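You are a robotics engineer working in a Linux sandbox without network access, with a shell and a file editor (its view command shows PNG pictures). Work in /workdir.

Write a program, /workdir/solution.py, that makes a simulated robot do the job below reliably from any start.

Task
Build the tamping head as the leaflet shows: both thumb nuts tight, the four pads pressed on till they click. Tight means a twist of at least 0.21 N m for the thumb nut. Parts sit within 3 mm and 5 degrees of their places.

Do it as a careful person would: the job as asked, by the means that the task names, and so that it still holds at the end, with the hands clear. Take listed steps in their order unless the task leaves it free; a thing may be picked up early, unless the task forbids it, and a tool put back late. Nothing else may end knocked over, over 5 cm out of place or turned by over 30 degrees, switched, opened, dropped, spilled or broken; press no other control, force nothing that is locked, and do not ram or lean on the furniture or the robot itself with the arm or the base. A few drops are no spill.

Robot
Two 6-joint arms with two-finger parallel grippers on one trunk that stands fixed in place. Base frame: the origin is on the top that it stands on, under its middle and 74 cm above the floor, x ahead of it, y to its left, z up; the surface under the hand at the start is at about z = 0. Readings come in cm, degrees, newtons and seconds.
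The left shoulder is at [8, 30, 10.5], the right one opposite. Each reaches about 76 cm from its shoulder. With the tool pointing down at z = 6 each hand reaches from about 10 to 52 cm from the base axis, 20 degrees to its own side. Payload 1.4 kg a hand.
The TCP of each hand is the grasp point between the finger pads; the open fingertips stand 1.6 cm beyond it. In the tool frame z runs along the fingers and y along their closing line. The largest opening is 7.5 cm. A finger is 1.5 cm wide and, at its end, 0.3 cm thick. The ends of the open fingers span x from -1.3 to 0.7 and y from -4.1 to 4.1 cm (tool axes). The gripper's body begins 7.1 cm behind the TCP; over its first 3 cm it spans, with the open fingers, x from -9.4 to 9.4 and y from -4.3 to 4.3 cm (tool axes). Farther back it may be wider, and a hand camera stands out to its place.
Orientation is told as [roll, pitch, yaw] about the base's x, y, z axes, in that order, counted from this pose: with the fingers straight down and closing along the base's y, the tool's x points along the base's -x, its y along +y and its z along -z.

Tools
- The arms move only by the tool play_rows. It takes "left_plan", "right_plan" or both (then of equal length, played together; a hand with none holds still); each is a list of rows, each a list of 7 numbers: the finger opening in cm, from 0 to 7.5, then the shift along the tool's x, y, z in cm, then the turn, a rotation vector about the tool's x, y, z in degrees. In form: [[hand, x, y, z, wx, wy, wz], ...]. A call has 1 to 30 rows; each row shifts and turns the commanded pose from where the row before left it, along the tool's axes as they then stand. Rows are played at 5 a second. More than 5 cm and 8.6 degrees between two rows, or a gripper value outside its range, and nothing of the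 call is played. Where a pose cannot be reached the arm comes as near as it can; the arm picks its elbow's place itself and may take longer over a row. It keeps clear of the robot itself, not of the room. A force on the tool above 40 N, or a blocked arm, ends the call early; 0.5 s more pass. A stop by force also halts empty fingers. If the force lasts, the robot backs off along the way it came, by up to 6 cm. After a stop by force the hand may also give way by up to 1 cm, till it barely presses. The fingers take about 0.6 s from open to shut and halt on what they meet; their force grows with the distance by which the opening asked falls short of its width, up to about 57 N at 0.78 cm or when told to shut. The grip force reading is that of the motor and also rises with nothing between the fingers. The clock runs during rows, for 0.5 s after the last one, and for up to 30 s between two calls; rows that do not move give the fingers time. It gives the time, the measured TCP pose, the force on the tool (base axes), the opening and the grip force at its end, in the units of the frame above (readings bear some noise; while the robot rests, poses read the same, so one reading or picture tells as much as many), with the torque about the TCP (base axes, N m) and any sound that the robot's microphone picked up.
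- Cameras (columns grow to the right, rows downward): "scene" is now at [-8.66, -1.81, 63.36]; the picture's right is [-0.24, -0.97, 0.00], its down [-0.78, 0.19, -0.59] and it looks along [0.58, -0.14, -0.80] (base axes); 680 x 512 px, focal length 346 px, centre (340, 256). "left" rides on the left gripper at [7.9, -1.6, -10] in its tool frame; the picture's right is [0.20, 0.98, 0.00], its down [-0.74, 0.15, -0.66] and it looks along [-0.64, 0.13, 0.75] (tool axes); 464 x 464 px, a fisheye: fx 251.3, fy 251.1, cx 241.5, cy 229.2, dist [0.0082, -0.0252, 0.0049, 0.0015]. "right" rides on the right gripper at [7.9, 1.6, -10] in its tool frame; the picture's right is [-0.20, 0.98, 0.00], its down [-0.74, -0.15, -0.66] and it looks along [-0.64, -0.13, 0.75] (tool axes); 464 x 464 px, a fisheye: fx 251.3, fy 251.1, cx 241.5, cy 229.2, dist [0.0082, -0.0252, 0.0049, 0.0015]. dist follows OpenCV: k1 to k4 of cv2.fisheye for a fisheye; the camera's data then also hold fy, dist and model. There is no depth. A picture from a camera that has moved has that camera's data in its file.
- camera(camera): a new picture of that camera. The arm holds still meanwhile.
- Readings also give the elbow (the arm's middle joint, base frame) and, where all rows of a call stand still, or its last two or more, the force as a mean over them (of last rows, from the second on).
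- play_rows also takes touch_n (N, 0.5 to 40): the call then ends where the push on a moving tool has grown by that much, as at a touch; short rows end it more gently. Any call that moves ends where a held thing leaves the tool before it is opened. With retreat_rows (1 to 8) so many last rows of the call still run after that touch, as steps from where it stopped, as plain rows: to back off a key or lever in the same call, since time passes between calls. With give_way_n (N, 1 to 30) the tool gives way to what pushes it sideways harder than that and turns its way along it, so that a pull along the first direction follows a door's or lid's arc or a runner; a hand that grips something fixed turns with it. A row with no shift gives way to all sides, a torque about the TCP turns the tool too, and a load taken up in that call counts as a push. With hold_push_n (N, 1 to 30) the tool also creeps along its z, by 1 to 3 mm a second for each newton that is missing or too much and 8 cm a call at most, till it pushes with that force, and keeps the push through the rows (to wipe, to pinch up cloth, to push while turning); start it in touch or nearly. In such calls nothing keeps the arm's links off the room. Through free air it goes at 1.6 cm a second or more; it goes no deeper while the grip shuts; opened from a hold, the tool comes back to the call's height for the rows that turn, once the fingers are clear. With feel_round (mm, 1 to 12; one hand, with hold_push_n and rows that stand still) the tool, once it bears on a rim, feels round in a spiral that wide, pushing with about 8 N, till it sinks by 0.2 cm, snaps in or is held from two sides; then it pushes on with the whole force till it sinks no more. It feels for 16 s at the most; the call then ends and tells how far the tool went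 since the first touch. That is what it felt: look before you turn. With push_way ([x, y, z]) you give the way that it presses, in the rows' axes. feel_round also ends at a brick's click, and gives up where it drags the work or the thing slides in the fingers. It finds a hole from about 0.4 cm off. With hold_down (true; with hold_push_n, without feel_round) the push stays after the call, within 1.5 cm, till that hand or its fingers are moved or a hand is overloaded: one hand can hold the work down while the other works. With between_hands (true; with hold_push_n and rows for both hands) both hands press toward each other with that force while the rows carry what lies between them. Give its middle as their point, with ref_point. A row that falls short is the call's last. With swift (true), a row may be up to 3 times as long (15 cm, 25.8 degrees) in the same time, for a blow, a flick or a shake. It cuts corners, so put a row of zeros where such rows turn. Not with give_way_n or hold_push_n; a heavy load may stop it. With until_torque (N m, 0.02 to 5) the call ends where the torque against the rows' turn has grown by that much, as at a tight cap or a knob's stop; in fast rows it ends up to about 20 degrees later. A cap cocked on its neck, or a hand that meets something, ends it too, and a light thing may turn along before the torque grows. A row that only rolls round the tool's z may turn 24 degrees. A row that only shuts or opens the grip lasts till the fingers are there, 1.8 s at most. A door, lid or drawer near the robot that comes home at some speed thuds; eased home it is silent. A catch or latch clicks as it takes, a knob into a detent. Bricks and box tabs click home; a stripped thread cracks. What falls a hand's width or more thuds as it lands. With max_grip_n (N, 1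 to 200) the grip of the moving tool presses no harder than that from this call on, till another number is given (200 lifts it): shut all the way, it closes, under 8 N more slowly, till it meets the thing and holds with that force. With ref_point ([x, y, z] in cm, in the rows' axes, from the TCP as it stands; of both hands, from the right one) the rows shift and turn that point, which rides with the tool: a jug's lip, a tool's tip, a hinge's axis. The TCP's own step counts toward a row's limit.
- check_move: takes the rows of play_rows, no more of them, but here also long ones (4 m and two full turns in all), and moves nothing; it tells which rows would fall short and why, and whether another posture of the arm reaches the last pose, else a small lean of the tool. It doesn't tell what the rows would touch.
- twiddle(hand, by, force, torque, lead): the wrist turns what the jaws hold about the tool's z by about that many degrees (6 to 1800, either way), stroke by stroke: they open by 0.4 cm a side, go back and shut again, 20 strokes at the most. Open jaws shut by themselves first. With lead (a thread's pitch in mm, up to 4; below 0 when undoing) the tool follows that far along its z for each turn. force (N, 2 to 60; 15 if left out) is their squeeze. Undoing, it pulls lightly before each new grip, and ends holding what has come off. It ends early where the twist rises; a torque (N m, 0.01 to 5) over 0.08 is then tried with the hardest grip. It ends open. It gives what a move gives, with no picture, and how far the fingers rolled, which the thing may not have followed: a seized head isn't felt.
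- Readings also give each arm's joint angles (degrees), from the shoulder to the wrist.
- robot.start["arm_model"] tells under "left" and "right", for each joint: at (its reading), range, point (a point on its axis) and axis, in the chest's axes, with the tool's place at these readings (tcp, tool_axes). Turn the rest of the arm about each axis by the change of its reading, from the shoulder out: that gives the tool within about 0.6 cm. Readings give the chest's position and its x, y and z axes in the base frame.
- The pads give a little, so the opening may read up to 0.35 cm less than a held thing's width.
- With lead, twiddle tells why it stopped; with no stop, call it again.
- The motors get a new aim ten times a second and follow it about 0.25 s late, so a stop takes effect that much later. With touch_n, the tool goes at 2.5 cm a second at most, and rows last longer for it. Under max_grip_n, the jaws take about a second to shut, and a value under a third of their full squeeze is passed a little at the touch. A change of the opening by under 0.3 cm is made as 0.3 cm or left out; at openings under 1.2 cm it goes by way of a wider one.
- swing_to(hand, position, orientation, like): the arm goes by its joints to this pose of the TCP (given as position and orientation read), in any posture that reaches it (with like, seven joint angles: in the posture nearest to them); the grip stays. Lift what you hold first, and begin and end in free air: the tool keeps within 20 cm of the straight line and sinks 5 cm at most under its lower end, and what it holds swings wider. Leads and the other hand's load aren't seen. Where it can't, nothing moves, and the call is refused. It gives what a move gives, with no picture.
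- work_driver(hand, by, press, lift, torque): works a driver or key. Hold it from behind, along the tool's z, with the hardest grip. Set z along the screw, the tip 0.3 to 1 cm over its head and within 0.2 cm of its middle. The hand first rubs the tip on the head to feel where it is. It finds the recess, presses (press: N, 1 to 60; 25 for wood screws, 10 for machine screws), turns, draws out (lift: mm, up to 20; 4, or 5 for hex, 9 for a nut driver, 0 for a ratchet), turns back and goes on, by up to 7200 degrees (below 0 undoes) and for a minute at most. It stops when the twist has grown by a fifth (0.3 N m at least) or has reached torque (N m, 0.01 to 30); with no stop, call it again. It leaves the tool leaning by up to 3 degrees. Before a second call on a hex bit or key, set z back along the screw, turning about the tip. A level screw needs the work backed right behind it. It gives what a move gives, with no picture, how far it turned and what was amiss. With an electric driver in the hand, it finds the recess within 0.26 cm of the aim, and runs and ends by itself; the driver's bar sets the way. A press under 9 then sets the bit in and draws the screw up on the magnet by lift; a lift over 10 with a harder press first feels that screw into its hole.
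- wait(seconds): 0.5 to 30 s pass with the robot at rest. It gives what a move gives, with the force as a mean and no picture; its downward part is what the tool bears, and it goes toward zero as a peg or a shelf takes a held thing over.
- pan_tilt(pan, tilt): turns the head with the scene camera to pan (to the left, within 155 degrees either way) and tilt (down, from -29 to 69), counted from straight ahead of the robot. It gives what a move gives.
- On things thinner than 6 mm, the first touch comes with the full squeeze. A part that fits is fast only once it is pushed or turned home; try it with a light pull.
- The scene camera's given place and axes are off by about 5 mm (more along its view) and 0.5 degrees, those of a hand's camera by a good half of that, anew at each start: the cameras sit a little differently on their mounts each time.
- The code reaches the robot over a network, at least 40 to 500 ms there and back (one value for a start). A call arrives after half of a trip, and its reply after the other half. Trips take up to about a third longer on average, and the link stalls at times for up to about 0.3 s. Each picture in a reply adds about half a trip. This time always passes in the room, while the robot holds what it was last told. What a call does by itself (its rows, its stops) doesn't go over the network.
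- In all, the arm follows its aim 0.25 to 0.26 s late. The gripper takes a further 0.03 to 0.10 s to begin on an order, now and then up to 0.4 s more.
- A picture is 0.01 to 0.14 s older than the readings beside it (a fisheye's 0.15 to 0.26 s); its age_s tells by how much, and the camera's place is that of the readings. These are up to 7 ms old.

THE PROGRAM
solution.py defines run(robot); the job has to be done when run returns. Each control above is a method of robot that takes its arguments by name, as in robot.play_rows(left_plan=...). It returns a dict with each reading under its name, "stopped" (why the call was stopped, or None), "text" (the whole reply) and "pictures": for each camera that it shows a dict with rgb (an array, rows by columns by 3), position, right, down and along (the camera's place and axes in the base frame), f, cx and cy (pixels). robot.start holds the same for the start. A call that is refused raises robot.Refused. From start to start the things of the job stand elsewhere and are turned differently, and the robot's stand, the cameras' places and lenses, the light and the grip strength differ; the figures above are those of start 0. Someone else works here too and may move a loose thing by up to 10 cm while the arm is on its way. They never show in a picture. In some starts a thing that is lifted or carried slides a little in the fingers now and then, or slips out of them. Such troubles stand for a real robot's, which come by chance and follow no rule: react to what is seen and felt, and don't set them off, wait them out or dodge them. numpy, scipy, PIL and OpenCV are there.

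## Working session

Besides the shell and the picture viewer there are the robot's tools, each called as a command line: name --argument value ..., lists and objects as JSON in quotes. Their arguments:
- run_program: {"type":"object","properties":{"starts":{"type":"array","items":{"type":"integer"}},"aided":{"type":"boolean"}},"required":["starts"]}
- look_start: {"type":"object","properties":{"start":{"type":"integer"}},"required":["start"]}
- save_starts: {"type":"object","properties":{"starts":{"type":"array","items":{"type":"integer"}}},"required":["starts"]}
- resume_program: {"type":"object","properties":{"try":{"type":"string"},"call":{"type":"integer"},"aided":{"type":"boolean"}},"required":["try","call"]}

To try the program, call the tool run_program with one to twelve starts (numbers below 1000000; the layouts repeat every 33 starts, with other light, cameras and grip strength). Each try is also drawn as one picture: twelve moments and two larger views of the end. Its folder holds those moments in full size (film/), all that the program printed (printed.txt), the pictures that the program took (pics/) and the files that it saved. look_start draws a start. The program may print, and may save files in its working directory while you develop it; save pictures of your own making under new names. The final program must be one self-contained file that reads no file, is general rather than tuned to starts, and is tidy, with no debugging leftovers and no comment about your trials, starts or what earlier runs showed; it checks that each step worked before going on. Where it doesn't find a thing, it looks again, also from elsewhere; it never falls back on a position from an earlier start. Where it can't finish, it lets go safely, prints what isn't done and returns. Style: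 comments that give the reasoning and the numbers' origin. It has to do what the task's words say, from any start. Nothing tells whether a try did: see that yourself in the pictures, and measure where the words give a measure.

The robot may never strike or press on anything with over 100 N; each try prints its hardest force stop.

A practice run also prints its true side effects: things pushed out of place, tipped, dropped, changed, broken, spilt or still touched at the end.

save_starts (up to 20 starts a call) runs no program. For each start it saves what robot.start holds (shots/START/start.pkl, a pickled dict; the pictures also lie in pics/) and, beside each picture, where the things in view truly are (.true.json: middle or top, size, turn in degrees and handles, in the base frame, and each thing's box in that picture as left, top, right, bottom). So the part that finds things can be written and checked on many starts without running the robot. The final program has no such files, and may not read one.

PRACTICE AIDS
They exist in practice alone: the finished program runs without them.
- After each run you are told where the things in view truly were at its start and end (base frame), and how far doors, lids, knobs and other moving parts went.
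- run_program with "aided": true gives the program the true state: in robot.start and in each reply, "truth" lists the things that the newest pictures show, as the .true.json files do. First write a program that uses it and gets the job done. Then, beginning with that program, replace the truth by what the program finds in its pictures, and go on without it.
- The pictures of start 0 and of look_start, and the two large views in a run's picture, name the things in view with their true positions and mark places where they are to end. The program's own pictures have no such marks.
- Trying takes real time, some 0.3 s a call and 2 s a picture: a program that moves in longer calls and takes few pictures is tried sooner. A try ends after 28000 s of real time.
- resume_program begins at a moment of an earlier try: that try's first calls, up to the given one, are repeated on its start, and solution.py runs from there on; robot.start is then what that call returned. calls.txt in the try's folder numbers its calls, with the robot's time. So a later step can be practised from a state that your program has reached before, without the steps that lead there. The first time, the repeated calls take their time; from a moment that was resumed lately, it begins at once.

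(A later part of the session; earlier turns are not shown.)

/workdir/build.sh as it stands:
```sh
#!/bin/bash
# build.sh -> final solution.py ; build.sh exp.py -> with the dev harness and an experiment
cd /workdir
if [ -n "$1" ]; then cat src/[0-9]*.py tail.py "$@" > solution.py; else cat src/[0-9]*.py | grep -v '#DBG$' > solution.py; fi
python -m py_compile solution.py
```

```bash
cd /workdir && ./build.sh && python lint.py && wc -l solution.py && diff -r src src_045 && echo same && sed -n 1,420p solution.py
```

```text
once: []
unused in manifold_outline {'eye'}
unused in leaflet_outline {'eye'}
undefined: set()
2360 lines
2359 solution.py
same
"""Builds the tamping head as its leaflet shows.

Order: four barrels onto the manifold's spigots, four piston rods into the barrels, the guide
plate over rods and studs, two thumb nuts tight, four pads pressed on.

The scene camera finds the parts roughly. Each arm then learns the errors of its readings by
looking at the manifold, and every grasp and every joining is aimed with the hand's camera, by
fitting the known outlines of the parts to the edges in the picture.

Units: cm, degrees, newtons. A pose is a 4 x 4 matrix. A part's own frame has its origin in the
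middle of its foot and z up; for the manifold and the plate, x runs along the length.
"""
import copy
import itertools

import cv2
import numpy as np
from scipy.spatial import ConvexHull
from scipy.spatial.transform import Rotation

X, Y, Z = np.eye(3)
DOWN = np.diag([-1.0, 1.0, -1.0])  # the tool's axes at orientation [0, 0, 0]


class Trouble(Exception):
    """A step did not work out."""


# ---------------------------------------------------------------------------- geometry

def pose(turn=(0, 0, 0), place=(0, 0, 0)):
    """A pose from a rotation vector in degrees, or poses from rotation matrices, and a position."""
    turn = np.asarray(turn, float)
    if turn.ndim == 1:
        turn = cv2.Rodrigues(np.radians(turn))[0]
    result = np.zeros(np.broadcast_shapes(turn.shape[:-2], np.shape(place)[:-1]) + (4, 4))
    result[..., :3, :3], result[..., :3, 3], result[..., 3, 3] = turn, place, 1
    return result


def shift(x=0.0, y=0.0, z=0.0):
    return pose(np.eye(3), (x, y, z))


def turns(axis, angles):
    """Rotation matrices about one axis."""
    skew, angles = np.cross(np.eye(3), axis), np.radians(angles)[..., None, None]
    return np.eye(3) + np.sin(angles) * skew + (1 - np.cos(angles)) * (skew @ skew)


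def rotated(turn, vectors):
    return np.einsum('...ij,...j->...i', turn, vectors)


def inv(frame):
    back = np.swapaxes(frame[..., :3, :3], -1, -2)
    return pose(back, -rotated(back, frame[..., :3, 3]))


def carry(frame, points):
    """Points given in a frame (or in each of many), expressed in that frame's parent."""
    origin = frame[:3, 3] if frame.ndim == 2 else frame[..., None, :3, 3]
    return np.asarray(points, float) @ np.swapaxes(frame[..., :3, :3], -1, -2) + origin


def to_pose(step):
    """A step is a shift and a rotation vector, six numbers."""
    return pose(step[3:], step[:3])


def to_step(frame):
    turn = Rotation.from_matrix(frame[..., :3, :3]).as_rotvec(degrees=True)
    return np.concatenate([frame[..., :3, 3], turn], -1)


def squared_up(axes):
    """The rotation nearest to three axes that were read with rounding."""
    return Rotation.from_matrix(np.transpose(axes)).as_matrix()


def heading(vector):
    return np.degrees(np.arctan2(vector[1], vector[0]))


def angle_about(axis, start, end):
    """The turn about an axis that takes one direction to the side of another."""
    along = (start * axis).sum(-1) * (end * axis).sum(-1)
    return np.degrees(np.arctan2((np.cross(start, end) * axis).sum(-1), (start * end).sum(-1) - along))


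def wrap(angle):
    return (angle + 180) % 360 - 180


def length(vectors):
    return np.linalg.norm(vectors, axis=-1)


def unit(vectors):
    return vectors / (length(vectors)[..., None] + 1e-12)


def circle(count):
    angle = np.arange(count) * 2 * np.pi / count
    return np.c_[np.cos(angle), np.sin(angle), np.zeros(count)]


def box(xs, ys, zs):
    return np.array(list(itertools.product(xs, ys, zs)), float)


def drum(radius, low, high, x=0.0):
    return np.vstack([circle(12) * radius * 1.02 + (x, 0, z) for z in (low, high)])


class Solid:
    """A convex body, for clearances and for what hides what in a picture."""

    def __init__(self, corners, planes=None):
        self.corners = np.asarray(corners, float)
        if planes is None:
            planes = np.unique(ConvexHull(self.corners).equations.round(5), axis=0)
        self.planes = planes

    def at(self, frame):
        return Solid(carry(frame, self.corners), self.planes @ inv(frame))

    def distance(self, points):
        """Negative inside; beside a corner it errs on the small side."""
        return (points @ self.planes[:, :3].T + self.planes[:, 3]).max(-1)

    def hides(self, eye, points, margin):
        """Whether the body, grown by margin, lies between the eye and each point."""
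        start = self.planes[:, :3] @ eye + self.planes[:, 3] - margin
        rate = (points - eye) @ self.planes[:, :3].T + 1e-12
        cut = -start / rate
        enter = np.where(rate < 0, cut, 0).max(1)
        leave = np.where(rate > 0, cut, 1).min(1)
        return np.maximum(enter, 0) < np.minimum(leave, 1)


def hidden(solids, eye, points, margin=0.1):
    result = np.zeros(len(points), bool)
    for solid in solids:
        result |= solid.hides(eye, points, margin)
    return result


# ---------------------------------------------------------------------------- the parts

# Sizes as measured on the parts.
PORTS = (-9.0, -3.0, 3.0, 9.0)  # spigots, and the plate's bushes, along the manifold
STUDS = (-13.8, 13.8)
DECK = 2.4  # the manifold's top face
SPIGOT_TOP = 3.05
STUD_TOP = 9.9
BARREL_TOP = DECK + 5.0
ROD_TOP = SPIGOT_TOP + 7.6
PLATE_TOP = BARREL_TOP + 1.2

# Colour weights on the balanced picture. Each is high on the inside of an edge, and scaled so
# that a clear edge drops by 2 or more.
LIGHT = np.array([1, 0, 0]) / 25  # metal and white; the mat has little red
STEEL = np.array([0, 0, 1]) / 22  # the same, where it borders on orange
DARK = np.array([0, -1, 0]) / 15
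BLUE = np.array([-0.6, -0.4, 1]) / 11
BRASS = np.array([0.6, 0.4, -1]) / 14
ORANGE = np.array([1, -0.6, -0.4]) / 14
UNGREEN = np.array([1, -1, 0]) / 14  # grey, which in the shade is no lighter than the mat

# An outline is a table of edge samples: point, tangent, outward direction, colour weight.


def straight(start, end, outward, colour, spacing=0.3):
    start, end = np.array(start, float), np.array(end, float)
    count = max(2, int(length(end - start) / spacing))
    points = start + np.outer((np.arange(count) + 0.5) / count, end - start)
    rest = np.r_[(end - start) / length(end - start), outward, colour]
    return np.c_[points, np.tile(rest, (count, 1))]


def ring(radius, z, colour, x=0.0, count=32):
    out = circle(count)
    return np.c_[out * radius + (x, 0, z), np.cross(Z, out), out, np.tile(colour, (count, 1))]


def near(edges, eye):
    return edges[((eye - edges[:, :3]) * edges[:, 6:9]).sum(1) > 0]


def far(edges, eye):
    return edges[((eye - edges[:, :3]) * edges[:, 6:9]).sum(1) <= 0]


def flanks(radius, low, high, colour, eye, spacing=0.25):
    """The two sides of an upright cylinder as the eye sees them; none if it looks along them."""
    away = max(length(eye[:2]), 1e-6)
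    if away < 1.5 * radius:
        return np.zeros((0, 12))
    towards, share = eye * (1, 1, 0) / away, radius / away
    sides = [towards * share + sign * np.sqrt(1 - share ** 2) * np.cross(Z, towards) for sign in (1, -1)]
    return np.vstack([straight(out * radius + low * Z, out * radius + high * Z, out, colour, spacing) for out in sides])


def stripe(radius, low, high, colour, eye):
    """Both edges of a stripe round an upright cylinder, where it faces the eye."""
    edges = [near(ring(radius, z, colour, count=24), eye / 2) for z in (low, high)]
    edges[0][:, 6:9], edges[1][:, 6:9] = -Z, Z
    return np.vstack(edges)


def silhouette(radius, low, high, colour, eye):
    top = (far if eye[2] > high else near)(ring(radius, high, colour), eye)
    foot = (near if eye[2] > low else far)(ring(radius, low, colour), eye)
    top[:, 8], foot[:, 8] = 1, -1
    return np.vstack([top, foot, flanks(radius, low, high, colour, eye)])


def rectangle(half_x, half_y, z, colour):
    return np.vstack(
        [straight((-half_x, s * half_y, z), (half_x, s * half_y, z), s * Y, colour, 0.4) for s in (1, -1)]
        + [straight((s * half_x, -half_y, z), (s * half_x, half_y, z), s * X, colour, 0.25) for s in (1, -1)])


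def manifold_outline(eye):
    holes = [ring(0.2, SPIGOT_TOP, -LIGHT, x, 10) for x in PORTS]
    tips = [ring(0.39, STUD_TOP, LIGHT, x, 12) for x in STUDS]
    return np.vstack([rectangle(15.5, 2.83, DECK, LIGHT)] + holes + tips)


def barrel_outline(eye):
    return silhouette(1.58, 0.0, 4.95, BLUE, eye)


def mouth_outline(eye):
    """Of a barrel on the manifold only the rim is true; the bright metal eats into its other edges."""
    return far(ring(1.6, 5.0, BLUE), eye)


def tip_outline(eye):
    """A piston rod's chamfered tip and the dark groove under it."""
    return np.vstack([near(ring(0.59, 7.45, LIGHT, count=20), eye), far(ring(0.48, 7.6, LIGHT, count=20), eye),
                      near(ring(0.59, 7.06, LIGHT, count=12), eye)])


def rod_outline(eye):
    piston = ring(1.21, 1.5, STEEL)
    shank = Solid(drum(0.6, 1.5, 7.6))  # it mirrors its surroundings and shows no edge of its own
    return np.vstack([piston[~shank.hides(eye, piston[:, :3], 0.05)], near(ring(1.26, 0.6, ORANGE), eye),
                      tip_outline(eye)])


def plate_outline(eye):
    top, foot = rectangle(15.5, 2.2, 1.2, DARK), rectangle(15.5, 2.2, 0.0, DARK)
    bushes = [ring(radius, 1.2, sign * LIGHT, x, 20) for x in PORTS for radius, sign in ((0.97, 1), (0.62, -1))]
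    return np.vstack([far(top, eye), near(foot, eye)] + bushes)


def nut_outline(eye):
    return np.vstack([silhouette(1.48, 0.7, 1.7, BRASS, eye), ring(0.4, 1.7, -BRASS, count=16)])


def pad_outline(eye):
    """From above its rim shows; from close beside it, the two grooves round it and the hub under it."""
    slope = np.degrees(np.arctan2(eye[2] - 1.8, length(eye[:2]) - 2.1))
    edges = [near(ring(2.1, 1.18, LIGHT + UNGREEN), eye)]
    hub = [flanks(1.15, 0, 1.1, 2 * UNGREEN, eye, 0.15)]
    if slope > 10:
        edges.append(far(ring(2.1, 2.5, LIGHT + UNGREEN), eye))
        hub.append(near(ring(1.15, 0, 2 * UNGREEN, count=20), eye))
    if slope > 15:
        edges.append(flanks(2.1, 1.18, 2.5, LIGHT + UNGREEN, eye))
    if slope < 40 and length(eye) < 20:
        edges += [stripe(2.1, z, z + 0.27, -1.5 * LIGHT, eye) for z in (1.42, 1.92)]
    else:
        edges.append(near(ring(2.1, 2.48, LIGHT), eye))
    if slope < 25:
        edges += [table[~Solid(drum(2.1, 1.18, 2.5)).hides(eye, table[:, :3], 0)] for table in hub]
    return np.vstack(edges)


def holder_outline(eye):
    return np.vstack([far(rectangle(9.4, 2.2, 1.6, DARK), eye), near(rectangle(9.4, 2.2, 0.0, DARK), eye)])


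def leaflet_outline(eye):
    """The front edge, and the sides as far up as the mat lies behind them."""
    return np.vstack([straight((-20, 0, 0), (20, 0, 0), -Y, LIGHT, 0.5)]
                     + [straight((s * 21, 0.7, 2), (s * 21, 5.5, 10), s * X, LIGHT, 0.5) for s in (1, -1)])


def turned_outline(pieces, eye, holes=()):
    """A round part from any side: the silhouette of its cylinders (radius, low, high, colour), and
    the holes in its ends (radius, z, colour)."""
    tables = [ring(*hole, count=16) for hole in holes if (eye[2] > hole[1]) == (hole[1] > 0)]
    for piece, other in zip(pieces, pieces[::-1]):
        edges = silhouette(*piece, eye)
        tables.append(edges[~Solid(drum(*other[:3])).hides(eye, 2 * edges[:, :3] - eye, 0)])
    return np.vstack(tables)


def fallen_rod_outline(eye):
    """The seal, and the bright middle of the shank, whose flanks mirror the mat."""
    return np.vstack([stripe(1.26, 0.55, 1.05, ORANGE, eye), flanks(0.45, 2.0, 7.3, LIGHT + UNGREEN, eye)])


def fallen_nut_outline(eye):
    return turned_outline([(1.48, 0.7, 1.7, BRASS), (0.78, 0, 0.7, BRASS)], eye, [(0.4, z, -LIGHT) for z in (0, 1.7)])


def fallen_pad_outline(eye):
    pieces = [(2.1, 1.18, 2.5, LIGHT + UNGREEN), (1.15, 0, 1.18, LIGHT + UNGREEN)]
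    edges = turned_outline(pieces, eye, [(0.6, 0, -LIGHT)])
    return np.vstack([edges, near(ring(2.1, 2.48, LIGHT), eye)]) if eye[2] > 2.5 + length(eye[:2]) / 2 else edges


def column(radius, heights):
    return [(0, 0, z, radius) for z in heights]


class Kind:
    """bodies: its convex pieces. balls: a cover of it (x, y, z, radius) for when it is carried.
    width and grip: how wide it is between the fingers, and how high above its foot they pinch it.
    weight: in newtons. symmetry: after how many degrees of yaw it looks the same; 0 if it is round.
    give: by how much, at most, a grip reads short of its width.
    tilts and fallen: how far its axis may be from the upright once it has fallen over, and its outline then."""

    def __init__(self, name, outline, bodies, balls=(), width=None, grip=None, weight=None, symmetry=0, give=0.5,
                 tilts=(), fallen=None):
        self.name, self.outline, self.balls, self.symmetry = name, outline, np.array(balls), symmetry
        self.width, self.grip, self.weight, self.give = width, grip, weight, give
        self.tilts, self.fallen = (0, *tilts), fallen
        self.solids, self.corners = [Solid(corners) for corners in bodies], np.vstack(bodies)
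        self.top = self.corners[:, 2].max()

    def resting(self, tilt, yaw, site):
        """The frame in which it rests on the mat with its middle over a site. Its y axis is level."""
        turn = turns(Z, yaw) @ turns(Y, tilt)
        lowest = (self.corners @ turns(Y, tilt)[2]).min()
        return pose(turn, (site - turn[..., 2] * self.top / 2) * (1, 1, 0) - lowest * Z)

    def fills(self, gap):
        """Whether shut fingers that are this far apart have such a part between them."""
        return -self.give < gap - self.width < 0.25


MANIFOLD = Kind('manifold', manifold_outline,
                [box((-15.5, 15.5), (-2.8, 2.8), (0, DECK)), box((-9.7, 9.7), (-3.4, 3.4), (0, 1.7))]
                + [drum(0.4, DECK, STUD_TOP, x) for x in STUDS], symmetry=180)
BARREL = Kind('barrel', barrel_outline, [drum(1.6, 0, 5.0)], column(1.8, (1.3, 2.5, 3.7)), 3.2, 3.2, 0.4,
              tilts=[90], fallen=barrel_outline)
ROD = Kind('piston rod', rod_outline, [drum(1.25, 0, 1.5), drum(0.6, 1.5, 7.6)],
           column(1.3, [0.9]) + column(0.7, (2.5, 4, 5.5, 7)), 1.2, 6.1, 0.7, tilts=[96], fallen=fallen_rod_outline)
PLATE = Kind('guide plate', plate_outline, [box((-15.5, 15.5), (-2.2, 2.2), (0, 1.2))],
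             np.c_[box(np.linspace(-15, 15, 21), (-1.6, 1.6), [0.6]), np.full(42, 0.8)], 4.4, 1.1, 4.2, 180)
NUT = Kind('thumb nut', nut_outline, [drum(1.5, 0.65, 1.7), drum(0.8, 0, 0.65)], column(1.5, [1.2]), 3.0, 1.35, 0.6,
           tilts=[90, 47, 180], fallen=fallen_nut_outline)
PAD = Kind('pad', pad_outline, [drum(2.1, 1.1, 2.5), drum(1.2, 0, 1.1)], column(2.1, [1.8]), 4.2, 1.7, 0.3,
           give=1.5, tilts=[90, 45, 180], fallen=fallen_pad_outline)

# Things to keep clear of, with a margin for how roughly they are found. The leaflet's frame lies in
# the middle of its front edge; it leans back along y by 30 degrees, and the wall stands 22 cm behind that edge.
HOLDER = Kind('piston holder', holder_outline, [box((-9.5, 9.5), (-2.3, 2.3), (0, 1.7))],
              np.c_[box(np.linspace(-8, 8, 9), (-1, 1), [0.8]), np.full(18, 1.3)], symmetry=180)
CARTON = Kind('carton', None, [box((-9.5, 9.5), (-7.5, 7.5), (0, 9))], symmetry=180)
LEAFLET = Kind('leaflet', leaflet_outline,
               [np.vstack([box((-21.4, 21.4), (-0.8, 21), [0]), box((-21.4, 21.4), (14.5, 18), [27.5])]),
                box((-150, 150), (20, 60), (0, 150))], symmetry=360)


class Thing:
    def __init__(self, kind, frame, doubt=1.0):
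        self.kind, self.frame, self.doubt = kind, frame, doubt  # doubt: how far off it may stand, one deviation

    @property
    def place(self):
        return self.frame[:3, 3]

    @property
    def site(self):
        """The point of the mat under its middle."""
        return carry(self.frame, self.kind.top / 2 * Z) * (1, 1, 0)

    @property
    def tilt(self):
        """The nearest of the tilts at which it can rest."""
        actual = np.degrees(np.arccos(np.clip(self.frame[2, 2], -1, 1)))
        return min(self.kind.tilts, key=lambda tilt: abs(tilt - actual))

    @property
    def outline(self):
        return self.kind.fallen if self.tilt else self.kind.outline

    def solids(self, parent=np.eye(4)):
        return [solid.at(parent @ self.frame) for solid in self.kind.solids]


def joint_outline(things):
    """The outline of several things, without the edges that they hide from each other."""
    solids = [thing.solids() for thing in things]

    def outline(eye):
        tables = []
        for thing, own in zip(things, solids):
            own_outline = mouth_outline if thing.kind is BARREL else thing.kind.outline
            edges = own_outline(carry(inv(thing.frame), eye))
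            turn = thing.frame[:3, :3].T
            edges = np.c_[carry(thing.frame, edges[:, :3]), edges[:, 3:6] @ turn, edges[:, 6:9] @ turn, edges[:, 9:]]
            others = [solid for group in solids if group is not own for solid in group]
            tables.append(edges[~hidden(others, eye, edges[:, :3])])
        return np.vstack(tables)
    return outline


# ---------------------------------------------------------------------------- pictures

MAT_GREEN = 94  # the mat's green in a well exposed picture
EDGE_NOISE = 0.9  # px; well above the scatter, as neighbouring samples share their errors
```

```bash
cd /workdir && sed -n 420,900p solution.py
```

```text
def deviations(*sizes):
    return np.diag(np.square(sizes))


class View:
    """A picture with its lens, its brightness evened out by that of the green mat."""

    def __init__(self, picture):
        self.frame = pose(squared_up([picture['right'], picture['down'], picture['along']]), picture['position'])
        self.focal = np.array([picture['f'], picture.get('fy', picture['f'])])
        self.centre = np.array([picture['cx'], picture['cy']]) - 0.5
        self.fisheye = picture.get('dist')
        self.blockers = []  # solids in the base frame that may stand in the way
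        image = np.asarray(picture['rgb'], np.float32)
        red, green, blue = cv2.split(cv2.blur(image, (5, 5)) + 1)
        mat = (green > red + 10) & (green > 1.12 * red) & (green > 0.95 * blue)
        self.image = image * float(np.clip(MAT_GREEN / np.median(green[mat]), 0.8, 1.35)) if mat.sum() > 500 else image

    def bend(self, angle):
        square, k = angle ** 2, self.fisheye
        return 1 + square * (k[0] + square * (k[1] + square * (k[2] + square * k[3])))

    def pixels(self, points):
        """Pixels of points in the base frame."""
        local = carry(inv(self.frame), points)
        if self.fisheye is None:
            return local[..., :2] / np.maximum(local[..., 2:], 1e-3) * self.focal + self.centre
        off = length(local[..., :2]) + 1e-9
        angle = np.arctan2(off, local[..., 2])
        scale = angle * self.bend(np.minimum(angle, 1.3)) / off
        return local[..., :2] * scale[..., None] * self.focal + self.centre

    def on_level(self, pixels, z):
        """Where the rays of these pixels meet the height z (far away if they never do)."""
        flat = (np.asarray(pixels, float) - self.centre) / self.focal
        forward = np.ones(flat.shape[:-1])
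        if self.fisheye is not None:
            angle = off = length(flat) + 1e-9
            for _ in range(6):
                angle = off / self.bend(angle)
            flat, forward = flat * (np.sin(angle) / off)[..., None], np.cos(angle)
        ray = np.concatenate([flat, forward[..., None]], -1) @ self.frame[:3, :3].T
        return self.eye + ray * (z - self.eye[2]) / np.minimum(ray[..., 2:], -1e-3)

    @property
    def eye(self):
        return self.frame[:3, 3]

    def shows(self, points, border=4):
        pixels = self.pixels(points)
        inside = ((pixels > border) & (pixels < np.array(self.image.shape[1::-1]) - border)).all(-1)
        if self.fisheye is not None:  # the lens's image circle ends 62 degrees off its axis
            inside &= length(pixels - self.centre) < 268 - border
        return inside & ~hidden(self.blockers, self.eye, points)

    def colours(self, pixels):
        """Colours at an array of pixels (two or more leading axes); NaN outside the picture."""
        grid = np.asarray(pixels, np.float32).reshape(-1, pixels.shape[-2], 2)
        found = cv2.remap(self.image, grid[..., 0], grid[..., 1], cv2.INTER_LINEAR, borderValue=[np.nan] * 4)
        return found.reshape(pixels.shape[:-1] + (3,))

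    def visible(self, frame, outline):
        edges = outline(carry(inv(frame), self.eye))
        return edges[self.shows(carry(frame, edges[:, :3]))]

    def drawn(self, frame, edges):
        """The pixels of an outline's samples, and their outward normals in the picture."""
        pixels = self.pixels(carry(frame, edges[:, :3]))
        along = self.pixels(carry(frame, edges[:, :3] + 0.01 * edges[:, 3:6])) - pixels
        out = self.pixels(carry(frame, edges[:, :3] + 0.01 * edges[:, 6:9])) - pixels
        normals = along[:, ::-1] * (1, -1) / (length(along)[:, None] + 1e-12)
        return pixels, normals * np.sign((normals * out).sum(1))[:, None]

    def rates(self, frame, points):
        """How the pixels of points move with a step of their frame: points x 2 x 6."""
        pixels = self.pixels(carry(frame, points))
        return np.stack([(self.pixels(carry(frame @ to_pose(step), points)) - pixels) / 1e-3
                         for step in np.eye(6) * 1e-3], -1)

    def edges_near(self, pixels, normals, colours, reach):
        """For each sample the edge of its colour within reach: its pixel and its strength."""
        steps = np.arange(-reach - 1.5, reach + 1.51, 0.5)
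        across = pixels[:, None] + steps[:, None] * normals[:, None]
        aside = (normals[:, ::-1] * (0.8, -0.8))[:, None]
        profile = sum(self.colours(across + k * aside) for k in (-1, 0, 1)) / 3
        change = np.nan_to_num(profile[:, :-4] - profile[:, 4:])
        drop = (change * colours[:, None]).sum(-1)
        steps, each = steps[2:-2], np.arange(len(pixels))
        peaks = drop[:, 1:-1] * (drop[:, 1:-1] >= drop[:, :-2]) * (drop[:, 1:-1] > drop[:, 2:])
        best = np.argmax(peaks * np.exp(-0.5 * (steps[1:-1] / reach) ** 2), 1) + 1
        before, top, after = (drop[each, best + k] for k in (-1, 0, 1))
        offset = steps[best] + np.clip(0.25 * (before - after) / np.minimum(before - 2 * top + after, -1e-6), -0.5, 0.5)
        return pixels + offset[:, None] * normals, peaks[each, best - 1]

    def search(self, frame, outline, spread):
        """Coarse to fine, the pose whose outline meets the most edges. spread is the covariance
        of the step, in its own frame, that takes frame to the true pose."""
        root, reach, strayed = np.linalg.cholesky(spread), np.inf, np.zeros(6)
        while reach > 2.3:
            edges = self.visible(frame, outline)
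            if len(edges) < 8:
                break
            edges = edges[np.linspace(0, len(edges) - 1, min(len(edges), 120)).astype(int)]
            pixels, normals = self.drawn(frame, edges)
            rates = self.rates(frame, edges[:, :3]) @ root
            squares, axes = np.linalg.eigh(np.einsum('npk,npl->kl', rates, rates) / len(edges))
            sizes = np.sqrt(np.maximum(squares, 1e-9))  # px for one deviation along each axis
            widths = np.minimum(3 * sizes, reach)
            gauge = 1.5  # half the px between tries, widened till there are few enough of them
            while np.prod(2 * np.round(widths / gauge / 2) + 1) > 15000:
                gauge *= 1.1
            counts = np.round(widths / gauge / 2)
            grid = np.meshgrid(*(np.arange(-n, n + 1) * 2 * gauge / size for n, size in zip(counts, sizes)))
            steps = np.stack(grid, -1).reshape(-1, 6) @ axes.T
            moved = pixels + (steps @ rates.reshape(-1, 6).T).reshape(len(steps), -1, 2)
            change = self.colours(moved - 1.3 * gauge * normals) - self.colours(moved + 1.3 * gauge * normals)
            score = np.clip(np.nan_to_num(np.einsum('snc,nc->sn', change, edges[:, 9:])), -1, 2.5).mean(1)
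            best = steps[np.argmax(score - 0.012 * ((strayed + steps) ** 2).sum(1))]
            frame, strayed = frame @ to_pose(root @ best), strayed + best
            reach = min(reach / 2, 3 * gauge) * (gauge > 1.5)
        return frame

    def find(self, expected, outline, spread):
        return self.fit(expected, outline, spread, self.search(expected, outline, spread), (6, 4, 3, 2, 2))

    def fit(self, expected, outline, spread, start=None, reaches=(4, 3, 2, 2)):
        """Fits an outline to the picture's edges, held towards expected by spread."""
        prior = np.linalg.inv(spread)
        frame = expected if start is None else start
        edges = self.visible(frame, outline)
        if len(edges) < 8:
            return Fit(expected, spread, [])
        for reach in reaches:
            pixels, normals = self.drawn(frame, edges)
            found, strength = self.edges_near(pixels, normals, edges[:, 9:], reach)
            rates = np.einsum('npk,np->nk', self.rates(frame, edges[:, :3]), normals)
            for power in (1, 1, 2, 2):
                miss = ((found - self.pixels(carry(frame, edges[:, :3]))) * normals).sum(1)
                weight = np.clip(strength - 0.7, 0, 1) / (1 + (miss / (0.35 * reach)) ** 2) ** power / EDGE_NOISE ** 2
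                knowledge = prior + rates.T @ (rates * weight[:, None])
                pull = rates.T @ (weight * miss) - prior @ to_step(inv(expected) @ frame)
                frame = frame @ to_pose(np.linalg.solve(knowledge, pull))
        met = (strength > 1) & (abs(miss) < 1)
        return Fit(frame, np.linalg.inv(knowledge), met)


class Fit:
    """A fitted pose, its covariance, and how many (and what share) of the samples met an edge."""

    def __init__(self, frame, covariance, met):
        self.frame, self.covariance, self.count = frame, covariance, sum(met)
        self.share = self.count / max(len(met), 1)
        self.surplus = 2 * self.count - len(met)  # over the samples that met none

    def good(self, share=0.5, count=15):
        return bool(self.share >= share and self.count >= count)



# ---------------------------------------------------------------------------- spotting things

CELL = 0.5  # cm; the grid of places that are tried


def hues(image):
    """How much each pixel is of each hue, from 0 to 1. The mat's sheen adds white that changes
    with the way of looking, so the hues are told by differences between the channels."""
    red, green, blue = cv2.split(cv2.GaussianBlur(image, (0, 0), 0.6))

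    def all_of(*margins):
        return np.clip(np.minimum.reduce(margins) / 8 + 0.5, 0, 1)

    return {'mat': all_of(green - red - 7, green - 1.08 * red, green - blue + 5, 165 - green),
            'blue': all_of(blue - green - 6, blue - red - 20, blue - 2 * red + 10),
            'brass': all_of(green - blue - 22, green - 1.4 * blue, red - green + 2, 1.45 * green - red),
            'red': all_of(red - green - 6, red - 1.15 * green),
            'light': all_of(red - 95, red - 0.86 * green, blue - 0.72 * red),
            'paper': all_of(red - 85, red - 0.92 * green, 1.6 * blue - red),
            'print': np.clip((cv2.blur(green, (9, 9)) - green) / 10, 0, 1),
            'white': all_of(red - 150, red - 0.9 * green, blue - 0.8 * red),
            'black': all_of(52 - green, 56 - blue, red + blue - 2 * green + 12),
            'card': all_of(red - 1.06 * green, red - blue - 25, red - 1.3 * blue)}


def patch(half_x, half_y, z, y=0.0):
    return box(np.arange(-half_x, half_x + 0.01, CELL), np.arange(-half_y, half_y + 0.01, CELL) + y, [z])


def disc(radius, z, hole=0.0):
    points = patch(5, 5, z)
    return points[(length(points[:, :2]) <= radius) & (length(points[:, :2]) >= hole)]


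def ends(x, half_y, z):
    return box((-x - CELL, -x, x, x + CELL), np.arange(-half_y, half_y + 0.01, CELL), [z])


def sides(half_x, y, z):
    return box(np.arange(-half_x, half_x + 0.01, CELL), (-y, y), [z])


# What tells a thing at a tilt: a hue, level points around its site, and the share of them that has that hue.
# The mat all round tells the parts from their drawings on the leaflet and from the robot.
CUES = {
    (LEAFLET, 0): [('paper', patch(20, 0, 1, 0.5), 0.9), ('paper', patch(20, 0, 12, 6.6), 0.6),
                   ('paper', patch(20, 0, 22, 12.5), 0.6), ('print', patch(19, 4, 8, 4.3), 0.12),
                   ('mat', patch(21, 0, 0, -1), 0.75), ('mat', ends(22.5, 1.5, 1) + Y, 0.7)],
    (CARTON, 0): [('card', patch(7.5, 5, 8), 0.9)],
    (MANIFOLD, 0): [('light', patch(15, 2.5, DECK), 0.9), ('mat', sides(15, 5, 1.5), 0.7),
                    ('mat', ends(17, 2, 1.5), 0.6)],
    (PLATE, 0): [('black', sides(15, 1.5, 1.2), 0.9), ('mat', sides(15, 3.5, 0.6), 0.8),
                 ('mat', ends(16.5, 1.5, 0.6), 0.7),
                 ('brass', np.vstack([disc(1.05, 1.2, 0.6) + (x, 0, 0) for x in PORTS]), 0.3)],
    (HOLDER, 0): [('black', patch(9, 1.5, 1.6), 0.9), ('mat', sides(9, 3.5, 0.8), 0.8),
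                  ('mat', ends(10.5, 1.5, 0.8), 0.8)],
    (PAD, 0): [('white', disc(1.8, 2.5), 0.95), ('mat', disc(3.4, 1.8, 2.8), 0.75)],
    (BARREL, 0): [('blue', disc(1.5, 0.7), 0.7), ('blue', disc(1.5, 4.5), 0.7), ('mat', disc(3.1, 0, 2.5), 0.55),
                  ('mat', disc(3.1, 5, 2.5), 0.4)],
    (NUT, 0): [('brass', disc(1.3, 1.6, 0.4), 0.8), ('mat', disc(2.8, 1.2, 2.2), 0.75)],
    (ROD, 0): [('red', disc(1.5, 0.7, 0.9), 0.2), ('light', disc(1.1, 1.5), 0.45), ('mat', disc(2.8, 0.8, 2.2), 0.7),
               ('light', disc(0.6, 7.5), 0.4)],
    (BARREL, 90): [('blue', patch(2, 1, 2), 0.8), ('mat', sides(2, 3.5, 1.6), 0.7), ('mat', ends(4.5, 1, 1.6), 0.6)],
    (ROD, 96): [('red', patch(0, 1, 1.6) - 3 * X, 0.5), ('light', patch(2.5, 0, 0.9) + X, 0.75),
                ('mat', sides(2.5, 2, 0.8) + X, 0.75)],
}


def spot(view, kinds, middle, reach):
    """Things of these kinds within reach of a place, each with a score of up to about 1, the best first."""
    steps = np.arange(-reach, reach, CELL)
    grid = np.stack(np.meshgrid(middle[0] + steps, middle[1] + steps, 0, indexing='ij'), -1)[:, :, 0]
    shades, found = hues(view.image), []
    rows, columns = view.image.shape[:2]
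    coarse = np.stack(np.meshgrid(np.arange(1.5, columns, 4), np.arange(1.5, rows, 4)), -1)
    covered = hidden(view.blockers, view.eye, view.on_level(coarse.reshape(-1, 2), 0)).reshape(coarse.shape[:2])
    covered = cv2.resize(covered.astype(np.uint8), (columns, rows), interpolation=cv2.INTER_NEAREST) > 0
    for hue, shade in shades.items():  # what is hidden may well be mat, and counts half for the rest
        shade[covered] = 1 if hue == 'mat' else shade[covered] / 2

    def from_above(hue, z):
        pixels = view.pixels(grid + (0, 0, z)).astype(np.float32)
        return cv2.remap(shades[hue], pixels[..., 0], pixels[..., 1], cv2.INTER_LINEAR)

    for (kind, tilt), cues in CUES.items():
        if kind not in kinds:
            continue
        maps = [from_above(hue, points[0, 2]) for hue, points, _ in cues]
        yaws = np.arange(0, 360, 10) if tilt else np.arange(0, max(kind.symmetry, 1), 4)
        # An upright part may look like a fallen one, and is the likelier.
        scores = np.full((len(yaws), len(steps), len(steps)), 0.65 if tilt else 1, np.float32)
        for score, yaw in zip(scores, yaws):
            for shade, (_, points, share) in zip(maps, cues):
                cells = np.round(points @ turns(Z, yaw).T / CELL).astype(int)[:, :2]
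                half = abs(cells).max(0)
                kernel = np.zeros(2 * half + 1, np.float32)
                np.add.at(kernel, tuple((cells + half).T), 1 / len(cells) / share)
                met = cv2.filter2D(shade, -1, kernel, borderType=cv2.BORDER_CONSTANT)
                score *= np.interp(met, (0.4, 1, 1.5), (0, 1, 1.05))
        best = scores.max(0)
        for i, j in np.argwhere((best > 0.3) & (best == cv2.dilate(best, np.ones((9, 9))))):
            found.append((best[i, j], Thing(kind, kind.resting(tilt, yaws[scores[:, i, j].argmax()], grid[i, j]))))
    # A fitted part looks like one on the mat behind it.
    found = [(score, thing) for score, thing in found
             if thing.kind.symmetry or not hidden(view.blockers, view.eye, [thing.site + thing.kind.top * Z], 0)]
    return sorted(found, key=lambda entry: -entry[0])


def clash(one, other):
    """Whether two things stand in each other's place."""
    if one.kind is other.kind and length(one.site - other.site) < 3.5:  # parts stand 5 cm apart or more
        return True
    return any(solid.distance(b.site + Z / 2) < 1 for a, b in ((one, other), (other, one)) for solid in a.solids())


# ---------------------------------------------------------------------------- the arm's build

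SHOULDER = np.array([0, 1, 0, 0, 0, 0])
PITCH = np.array([0, 1, 1, 1, 0, 0])


class Linkage:
    """One arm's kinematics: a swivel, three parallel pitch joints, a sideways tilt and a roll.
    Every method takes one posture or an array of them."""

    def __init__(self, start, side):
        model = start['arm_model'][side]
        chest = pose(squared_up(start['chest axes']), start['chest position'])
        self.moving = [i for i, (low, high) in enumerate(model['range']) if high > low]
        self.rest = np.array(model['at'])[self.moving]
        self.low, self.high = np.array(model['range'])[self.moving].T
        self.limits = self.low + 0.2, self.high - 0.2
        self.points = carry(chest, np.array(model['point'])[self.moving])
        self.axes = unit(np.array(model['axis'])[self.moving] @ chest[:3, :3].T)
        self.tool = chest @ pose(squared_up(model['tool_axes']), model['tcp'])
        self.straight = self.rest[2] - angle_about(self.axes[1], *np.diff(self.points[1:4], axis=0))  # the elbow
        # The axes of the last two joints meet in the wrist.
        self.wrist = self.points[5] + self.axes[5] * ((self.points[4] - self.points[5]) @ self.axes[5])

    def moved(self, frame):
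        """The same arm, moved as a whole."""
        other = copy.copy(self)
        other.points, other.wrist = carry(frame, self.points), carry(frame, self.wrist)
        other.axes, other.tool = self.axes @ frame[:3, :3].T, frame @ self.tool
        return other

    def link(self, joint, angles):
        turn = turns(self.axes[joint], angles)
        return pose(turn, self.points[joint] - turn @ self.points[joint])

    def links(self, joints):
        """How each link is moved from where the model has it."""
        angles = np.moveaxis(joints - self.rest, -1, 0)
        return list(itertools.accumulate((self.link(i, angles[i]) for i in range(6)), np.matmul))

    def place(self, joints):
        return self.links(joints)[-1] @ self.tool

    def hinges(self, joints):
        """A point on each joint's axis, and the axes."""
        links = np.stack(self.links(joints), -3)
        return rotated(links[..., :3, :3], self.points) + links[..., :3, 3], rotated(links[..., :3, :3], self.axes)

    def levers(self, joints, point):
        """The cm that a point riding with the tool moves for a radian of each joint."""
        points, axes = self.hinges(joints)
        return np.cross(axes, point[..., None, :] - points)

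    def loads(self, joints):
        """The weight's torque on each joint (N m), taking some 10 N at the elbow, the wrist and the hand."""
        points, axes = self.hinges(joints)
        hand = (self.place(joints) @ shift(-3.5, 0, -8))[..., :3, 3]
        total = 0
        for last, weight, point in ((1, 11, points[..., 2, :]), (2, 9, points[..., 3, :]), (5, 11, hand)):
            sink = -np.cross(axes, point[..., None, :] - points)[..., 2] / 100
            total = total + weight * sink * (np.arange(6) <= last)
        return total

    def swivel_to(self, point):
        """The first joint's angle that turns the arm towards a point."""
        return self.rest[0] + angle_about(self.axes[0], np.cross(self.axes[1], Z), point - self.points[0])

    def solve(self, tool):
        """The joint angles for a tool pose, with the elbow up; NaN where it is too far."""
        pitch, (shoulder, elbow, knuckle) = self.axes[1], self.points[1:4]
        moved = tool @ inv(self.tool)
        wrist = rotated(moved[..., :3, :3], self.wrist) + moved[..., :3, 3]
        swivel = self.swivel_to(wrist) - self.rest[0]
        moved = self.link(0, -swivel) @ moved
        wrist = rotated(moved[..., :3, :3], self.wrist) + moved[..., :3, 3]
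        pointing = rotated(moved[..., :3, :3], self.axes[5])
        at_rest = angle_about(self.axes[4], pitch, self.axes[5])
        tilt = np.sign(at_rest) * np.degrees(np.arccos(np.clip(pointing @ pitch, -1, 1))) - at_rest
        total = angle_about(pitch, turns(self.axes[4], tilt) @ self.axes[5], pointing)
        reach = wrist + turns(pitch, total) @ (knuckle - self.wrist) - shoulder
        upper, fore = elbow - shoulder, knuckle - elbow
        cosine = (length(reach) ** 2 - upper @ upper - fore @ fore) / (2 * length(upper) * length(fore))
        bend = np.degrees(np.arccos(np.where(abs(cosine) <= 1, cosine, np.nan))) - angle_about(pitch, upper, fore)
        lift = angle_about(pitch, upper + turns(pitch, bend) @ fore, reach)
        unrolled = turns(pitch, total) @ turns(self.axes[4], tilt)
        roll = angle_about(pointing, unrolled @ self.tool[:3, 0], moved[..., :3, :3] @ self.tool[:3, 0])
        joints = self.rest + np.stack([swivel, lift, bend, total - lift - bend, tilt, roll], -1)
        middle = (self.low + self.high) / 2
        return middle + wrap(joints - middle)

    def swung_up(self, joints, point, height):
        """A posture turned at the shoulder alone, so that a point riding with the tool rises by height."""
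        return joints + SHOULDER * np.degrees(height / self.levers(joints, point)[..., 1, 2:])

    def above(self, tool, height):
        """The joint angles for the pose straight above a tool pose; at full stretch, swung up from it."""
        joints = self.solve(shift(z=height) @ tool)
        stretched = ~(joints[..., 2] > self.straight + 15)
        if stretched.any():
            joints[stretched] = self.swung_up(self.solve(tool[stretched]), tool[stretched][:, :3, 3], height)
        return joints

    def leeway(self, joints):
        """Degrees to the nearest end of a joint's range. A straight elbow and a tool that points
        sideways are singular, so those ranges count as shorter."""
        low = np.maximum(self.low + (0, 0, 0, 0, 25, 0), np.where(np.arange(6) == 2, self.straight + 4, -np.inf))
        spare = np.minimum(joints - low, self.high - joints - (0, 0, 0, 0, 25, 0))
        return np.nan_to_num(spare.min(-1), nan=-90)


# A finger by its depth along the tool's z: its back edge (x) and its thickness. It is cranked
# and pointed; its front edge is straight.
FINGER = np.array([(1.65, -0.4, 0.3), (0.9, -0.9, 0.4), (0.1, -1.6, 0.6), (-0.9, -2.4, 0.9), (-1.9, -3.2, 1.2),
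                   (-3.0, -4.0, 1.6), (-4.3, -5.2, 2.3), (-5.8, -6.5, 2.8)])
FINGER_FRONT = 0.7
PINCH = np.array([-0.1, 0.0, 0.9])  # the middle of the fingertips' faces
PALM = Solid(box((-9.4, 0.7), (-6, 6), (-20, -5.8)))


def finger_solids(opening):
    return [Solid([(x, side * (opening / 2 + y), z) for z, back, thick in rows
                   for x in (back, FINGER_FRONT) for y in (0, thick)])
            for side in (1, -1) for rows in (FINGER[:4] + np.outer([1, 0, 0, 0], (0.2, 0, 0)), FINGER[3:])]


def hand_balls(opening, eye):
    """The hand as balls (x, y, z, radius) in the tool's frame. Each finger widens into its carriage."""
    rows = [*FINGER[:6], (-4.4, -6.4, 2.1), (-6.0, -9.0, 2.5), (-7.3, -9.7, 2.7)]
    fingers = [(x, side * (opening + thick) / 2, z, thick / 2 + 0.05) for z, back, thick in rows for side in (1, -1)
               for x in np.linspace(back + thick / 2, FINGER_FRONT - thick / 4, 2 + int(-back / max(thick, 0.8)))]
    rails = np.c_[box((-7.6, -5.1, -2.6, -0.1), (-2.5, 0, 2.5), [-8.8]), np.full(12, 2.0)]
    motor = [(-4.4, 0, z, 3.5) for z in (-12.0, -15.0, -17.5)]
    camera = [(*eye + (0.5, 0, -0.9), 1.6), (2.2, eye[1] / 3, -11.5, 1.0), (5.2, eye[1] * 2 / 3, -11.3, 1.0)]
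    return np.vstack([fingers, rails, motor, camera])


# The upper arm, the forearm and the wrist as balls: after which joint, how far on to the next, radius.
LIMBS = [(1, 0.5, 5), (1, 0.75, 5), (1, 1, 6), (2, 0.25, 5), (2, 0.5, 4.5), (2, 0.75, 4.5), (2, 1, 4.5), (3, 1, 3.5)]
ARM_BALLS = len(LIMBS) + 1


def arm_balls(linkage, joints):
    """The limbs, and the motor that stands out from the wrist."""
    points, axes = linkage.hinges(joints)
    centres = [points[..., i, :] * (1 - share) + points[..., i + 1, :] * share for i, share, _ in LIMBS]
    outward = np.sign((linkage.points[4] - linkage.wrist) @ linkage.axes[4])
    centres.append(points[..., 4, :] + 2.3 * outward * axes[..., 4, :])
    return np.stack(centres, -2), np.r_[np.array(LIMBS)[:, 2], 3.7]


# ---------------------------------------------------------------------------- moving an arm

# As measured on the joints, in degrees: how far friction lets each trail its command, how that
# grows with each N m of load, how far each N m makes it sag, and how far its link trails the
# motor through play in the gears.
BAND = np.array([0.3, 0.28, 0.3, 0.55, 0.55, 0.45])
BAND_GROWTH = 0.12
SAG = np.array([0, 0.035, 0.02, 0.55, 1.0, 0])
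SLACK = np.array([0.17, 0.06, 0.03, 0.03, 0.09, 0.06])
STIFFNESS = np.radians([80, 80, 80, 10, 10, 10])  # N m for each degree of lag
USUAL_LOADS = np.array([0, 7, 4.5, 0, 0, 0])
WIDE_OPEN = 7.5

# What is unknown of an arm, with its spread: each joint's offset (degrees), its change with the
# joint's load (degrees for each N m), the step from the camera's stated mount to its true one,
# and the shift and tilt of the arm as a whole.
ARM_SPREAD = ([0.6, 0.7, 0.7, 2.6, 1.8, 2.8] + [0.01, 0.15, 0.25, 0.35, 0.4, 0.01]
              + [0.25, 0.25, 0.4, 0.35, 0.35, 0.35] + [0.15, 0.15, 0.2, 0.3, 0.4])


class Arm:
    """Joint angles are true ones, as far as known, unless they are called reading or command.
    Those two go with the stated linkage."""

    def __init__(self, robot, side, errors):
        self.robot, self.side, self.errors = robot, side, errors
        self.stated = self.linkage = Linkage(robot.start, side)
        self.opening, self.held, self.command, self.clicked = WIDE_OPEN, None, None, False
        self.adrift = False  # whether the command still has to be set anew
        self.habit = np.zeros((2, 6))  # what this arm adds to the middle and to the width of each band
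        self.read(robot.start)
        self.stated_mount = inv(self.stated.place(self.reading)) @ View(robot.start['pictures'][side]).frame

    def read(self, reply):
        self.reply = reply
        turn = Rotation.from_euler('xyz', reply[self.side + '_orientation'], degrees=True).as_matrix() @ DOWN
        told = np.array(reply[self.side + '_joint angles'])[self.linkage.moving]
        # The pose is read to finer steps than the joint angles.
        finer = self.stated.solve(pose(turn, reply[self.side + '_position']))
        self.reading = finer if abs(finer - told).max() < 1 else told
        self.gap = reply[self.side + '_finger_gap']
        self.clicked |= any(sound in str(reply.get('heard')) for sound in ('snap', 'click'))
        if self.command is None or 'commanded pose is now the measured' in reply['text']:
            self.command = self.reading

    def footing(self, errors):
        """How the arm as a whole is moved from the stated one. At the start the TCP is read in its true
        place, so this takes back the shift that the joints' offsets cause there."""
        tcp = self.stated.tool[:3, 3]
        offset = np.radians(errors[:6]) @ self.stated.levers(self.stated.rest, tcp)
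        return shift(*tcp - offset) @ to_pose(np.r_[errors[18:], 0]) @ shift(*-tcp)

    def burden(self, joints):
        """The torque of the held part on each joint; the motors do not know of it."""
        if self.held is None:
            return np.zeros(6)
```

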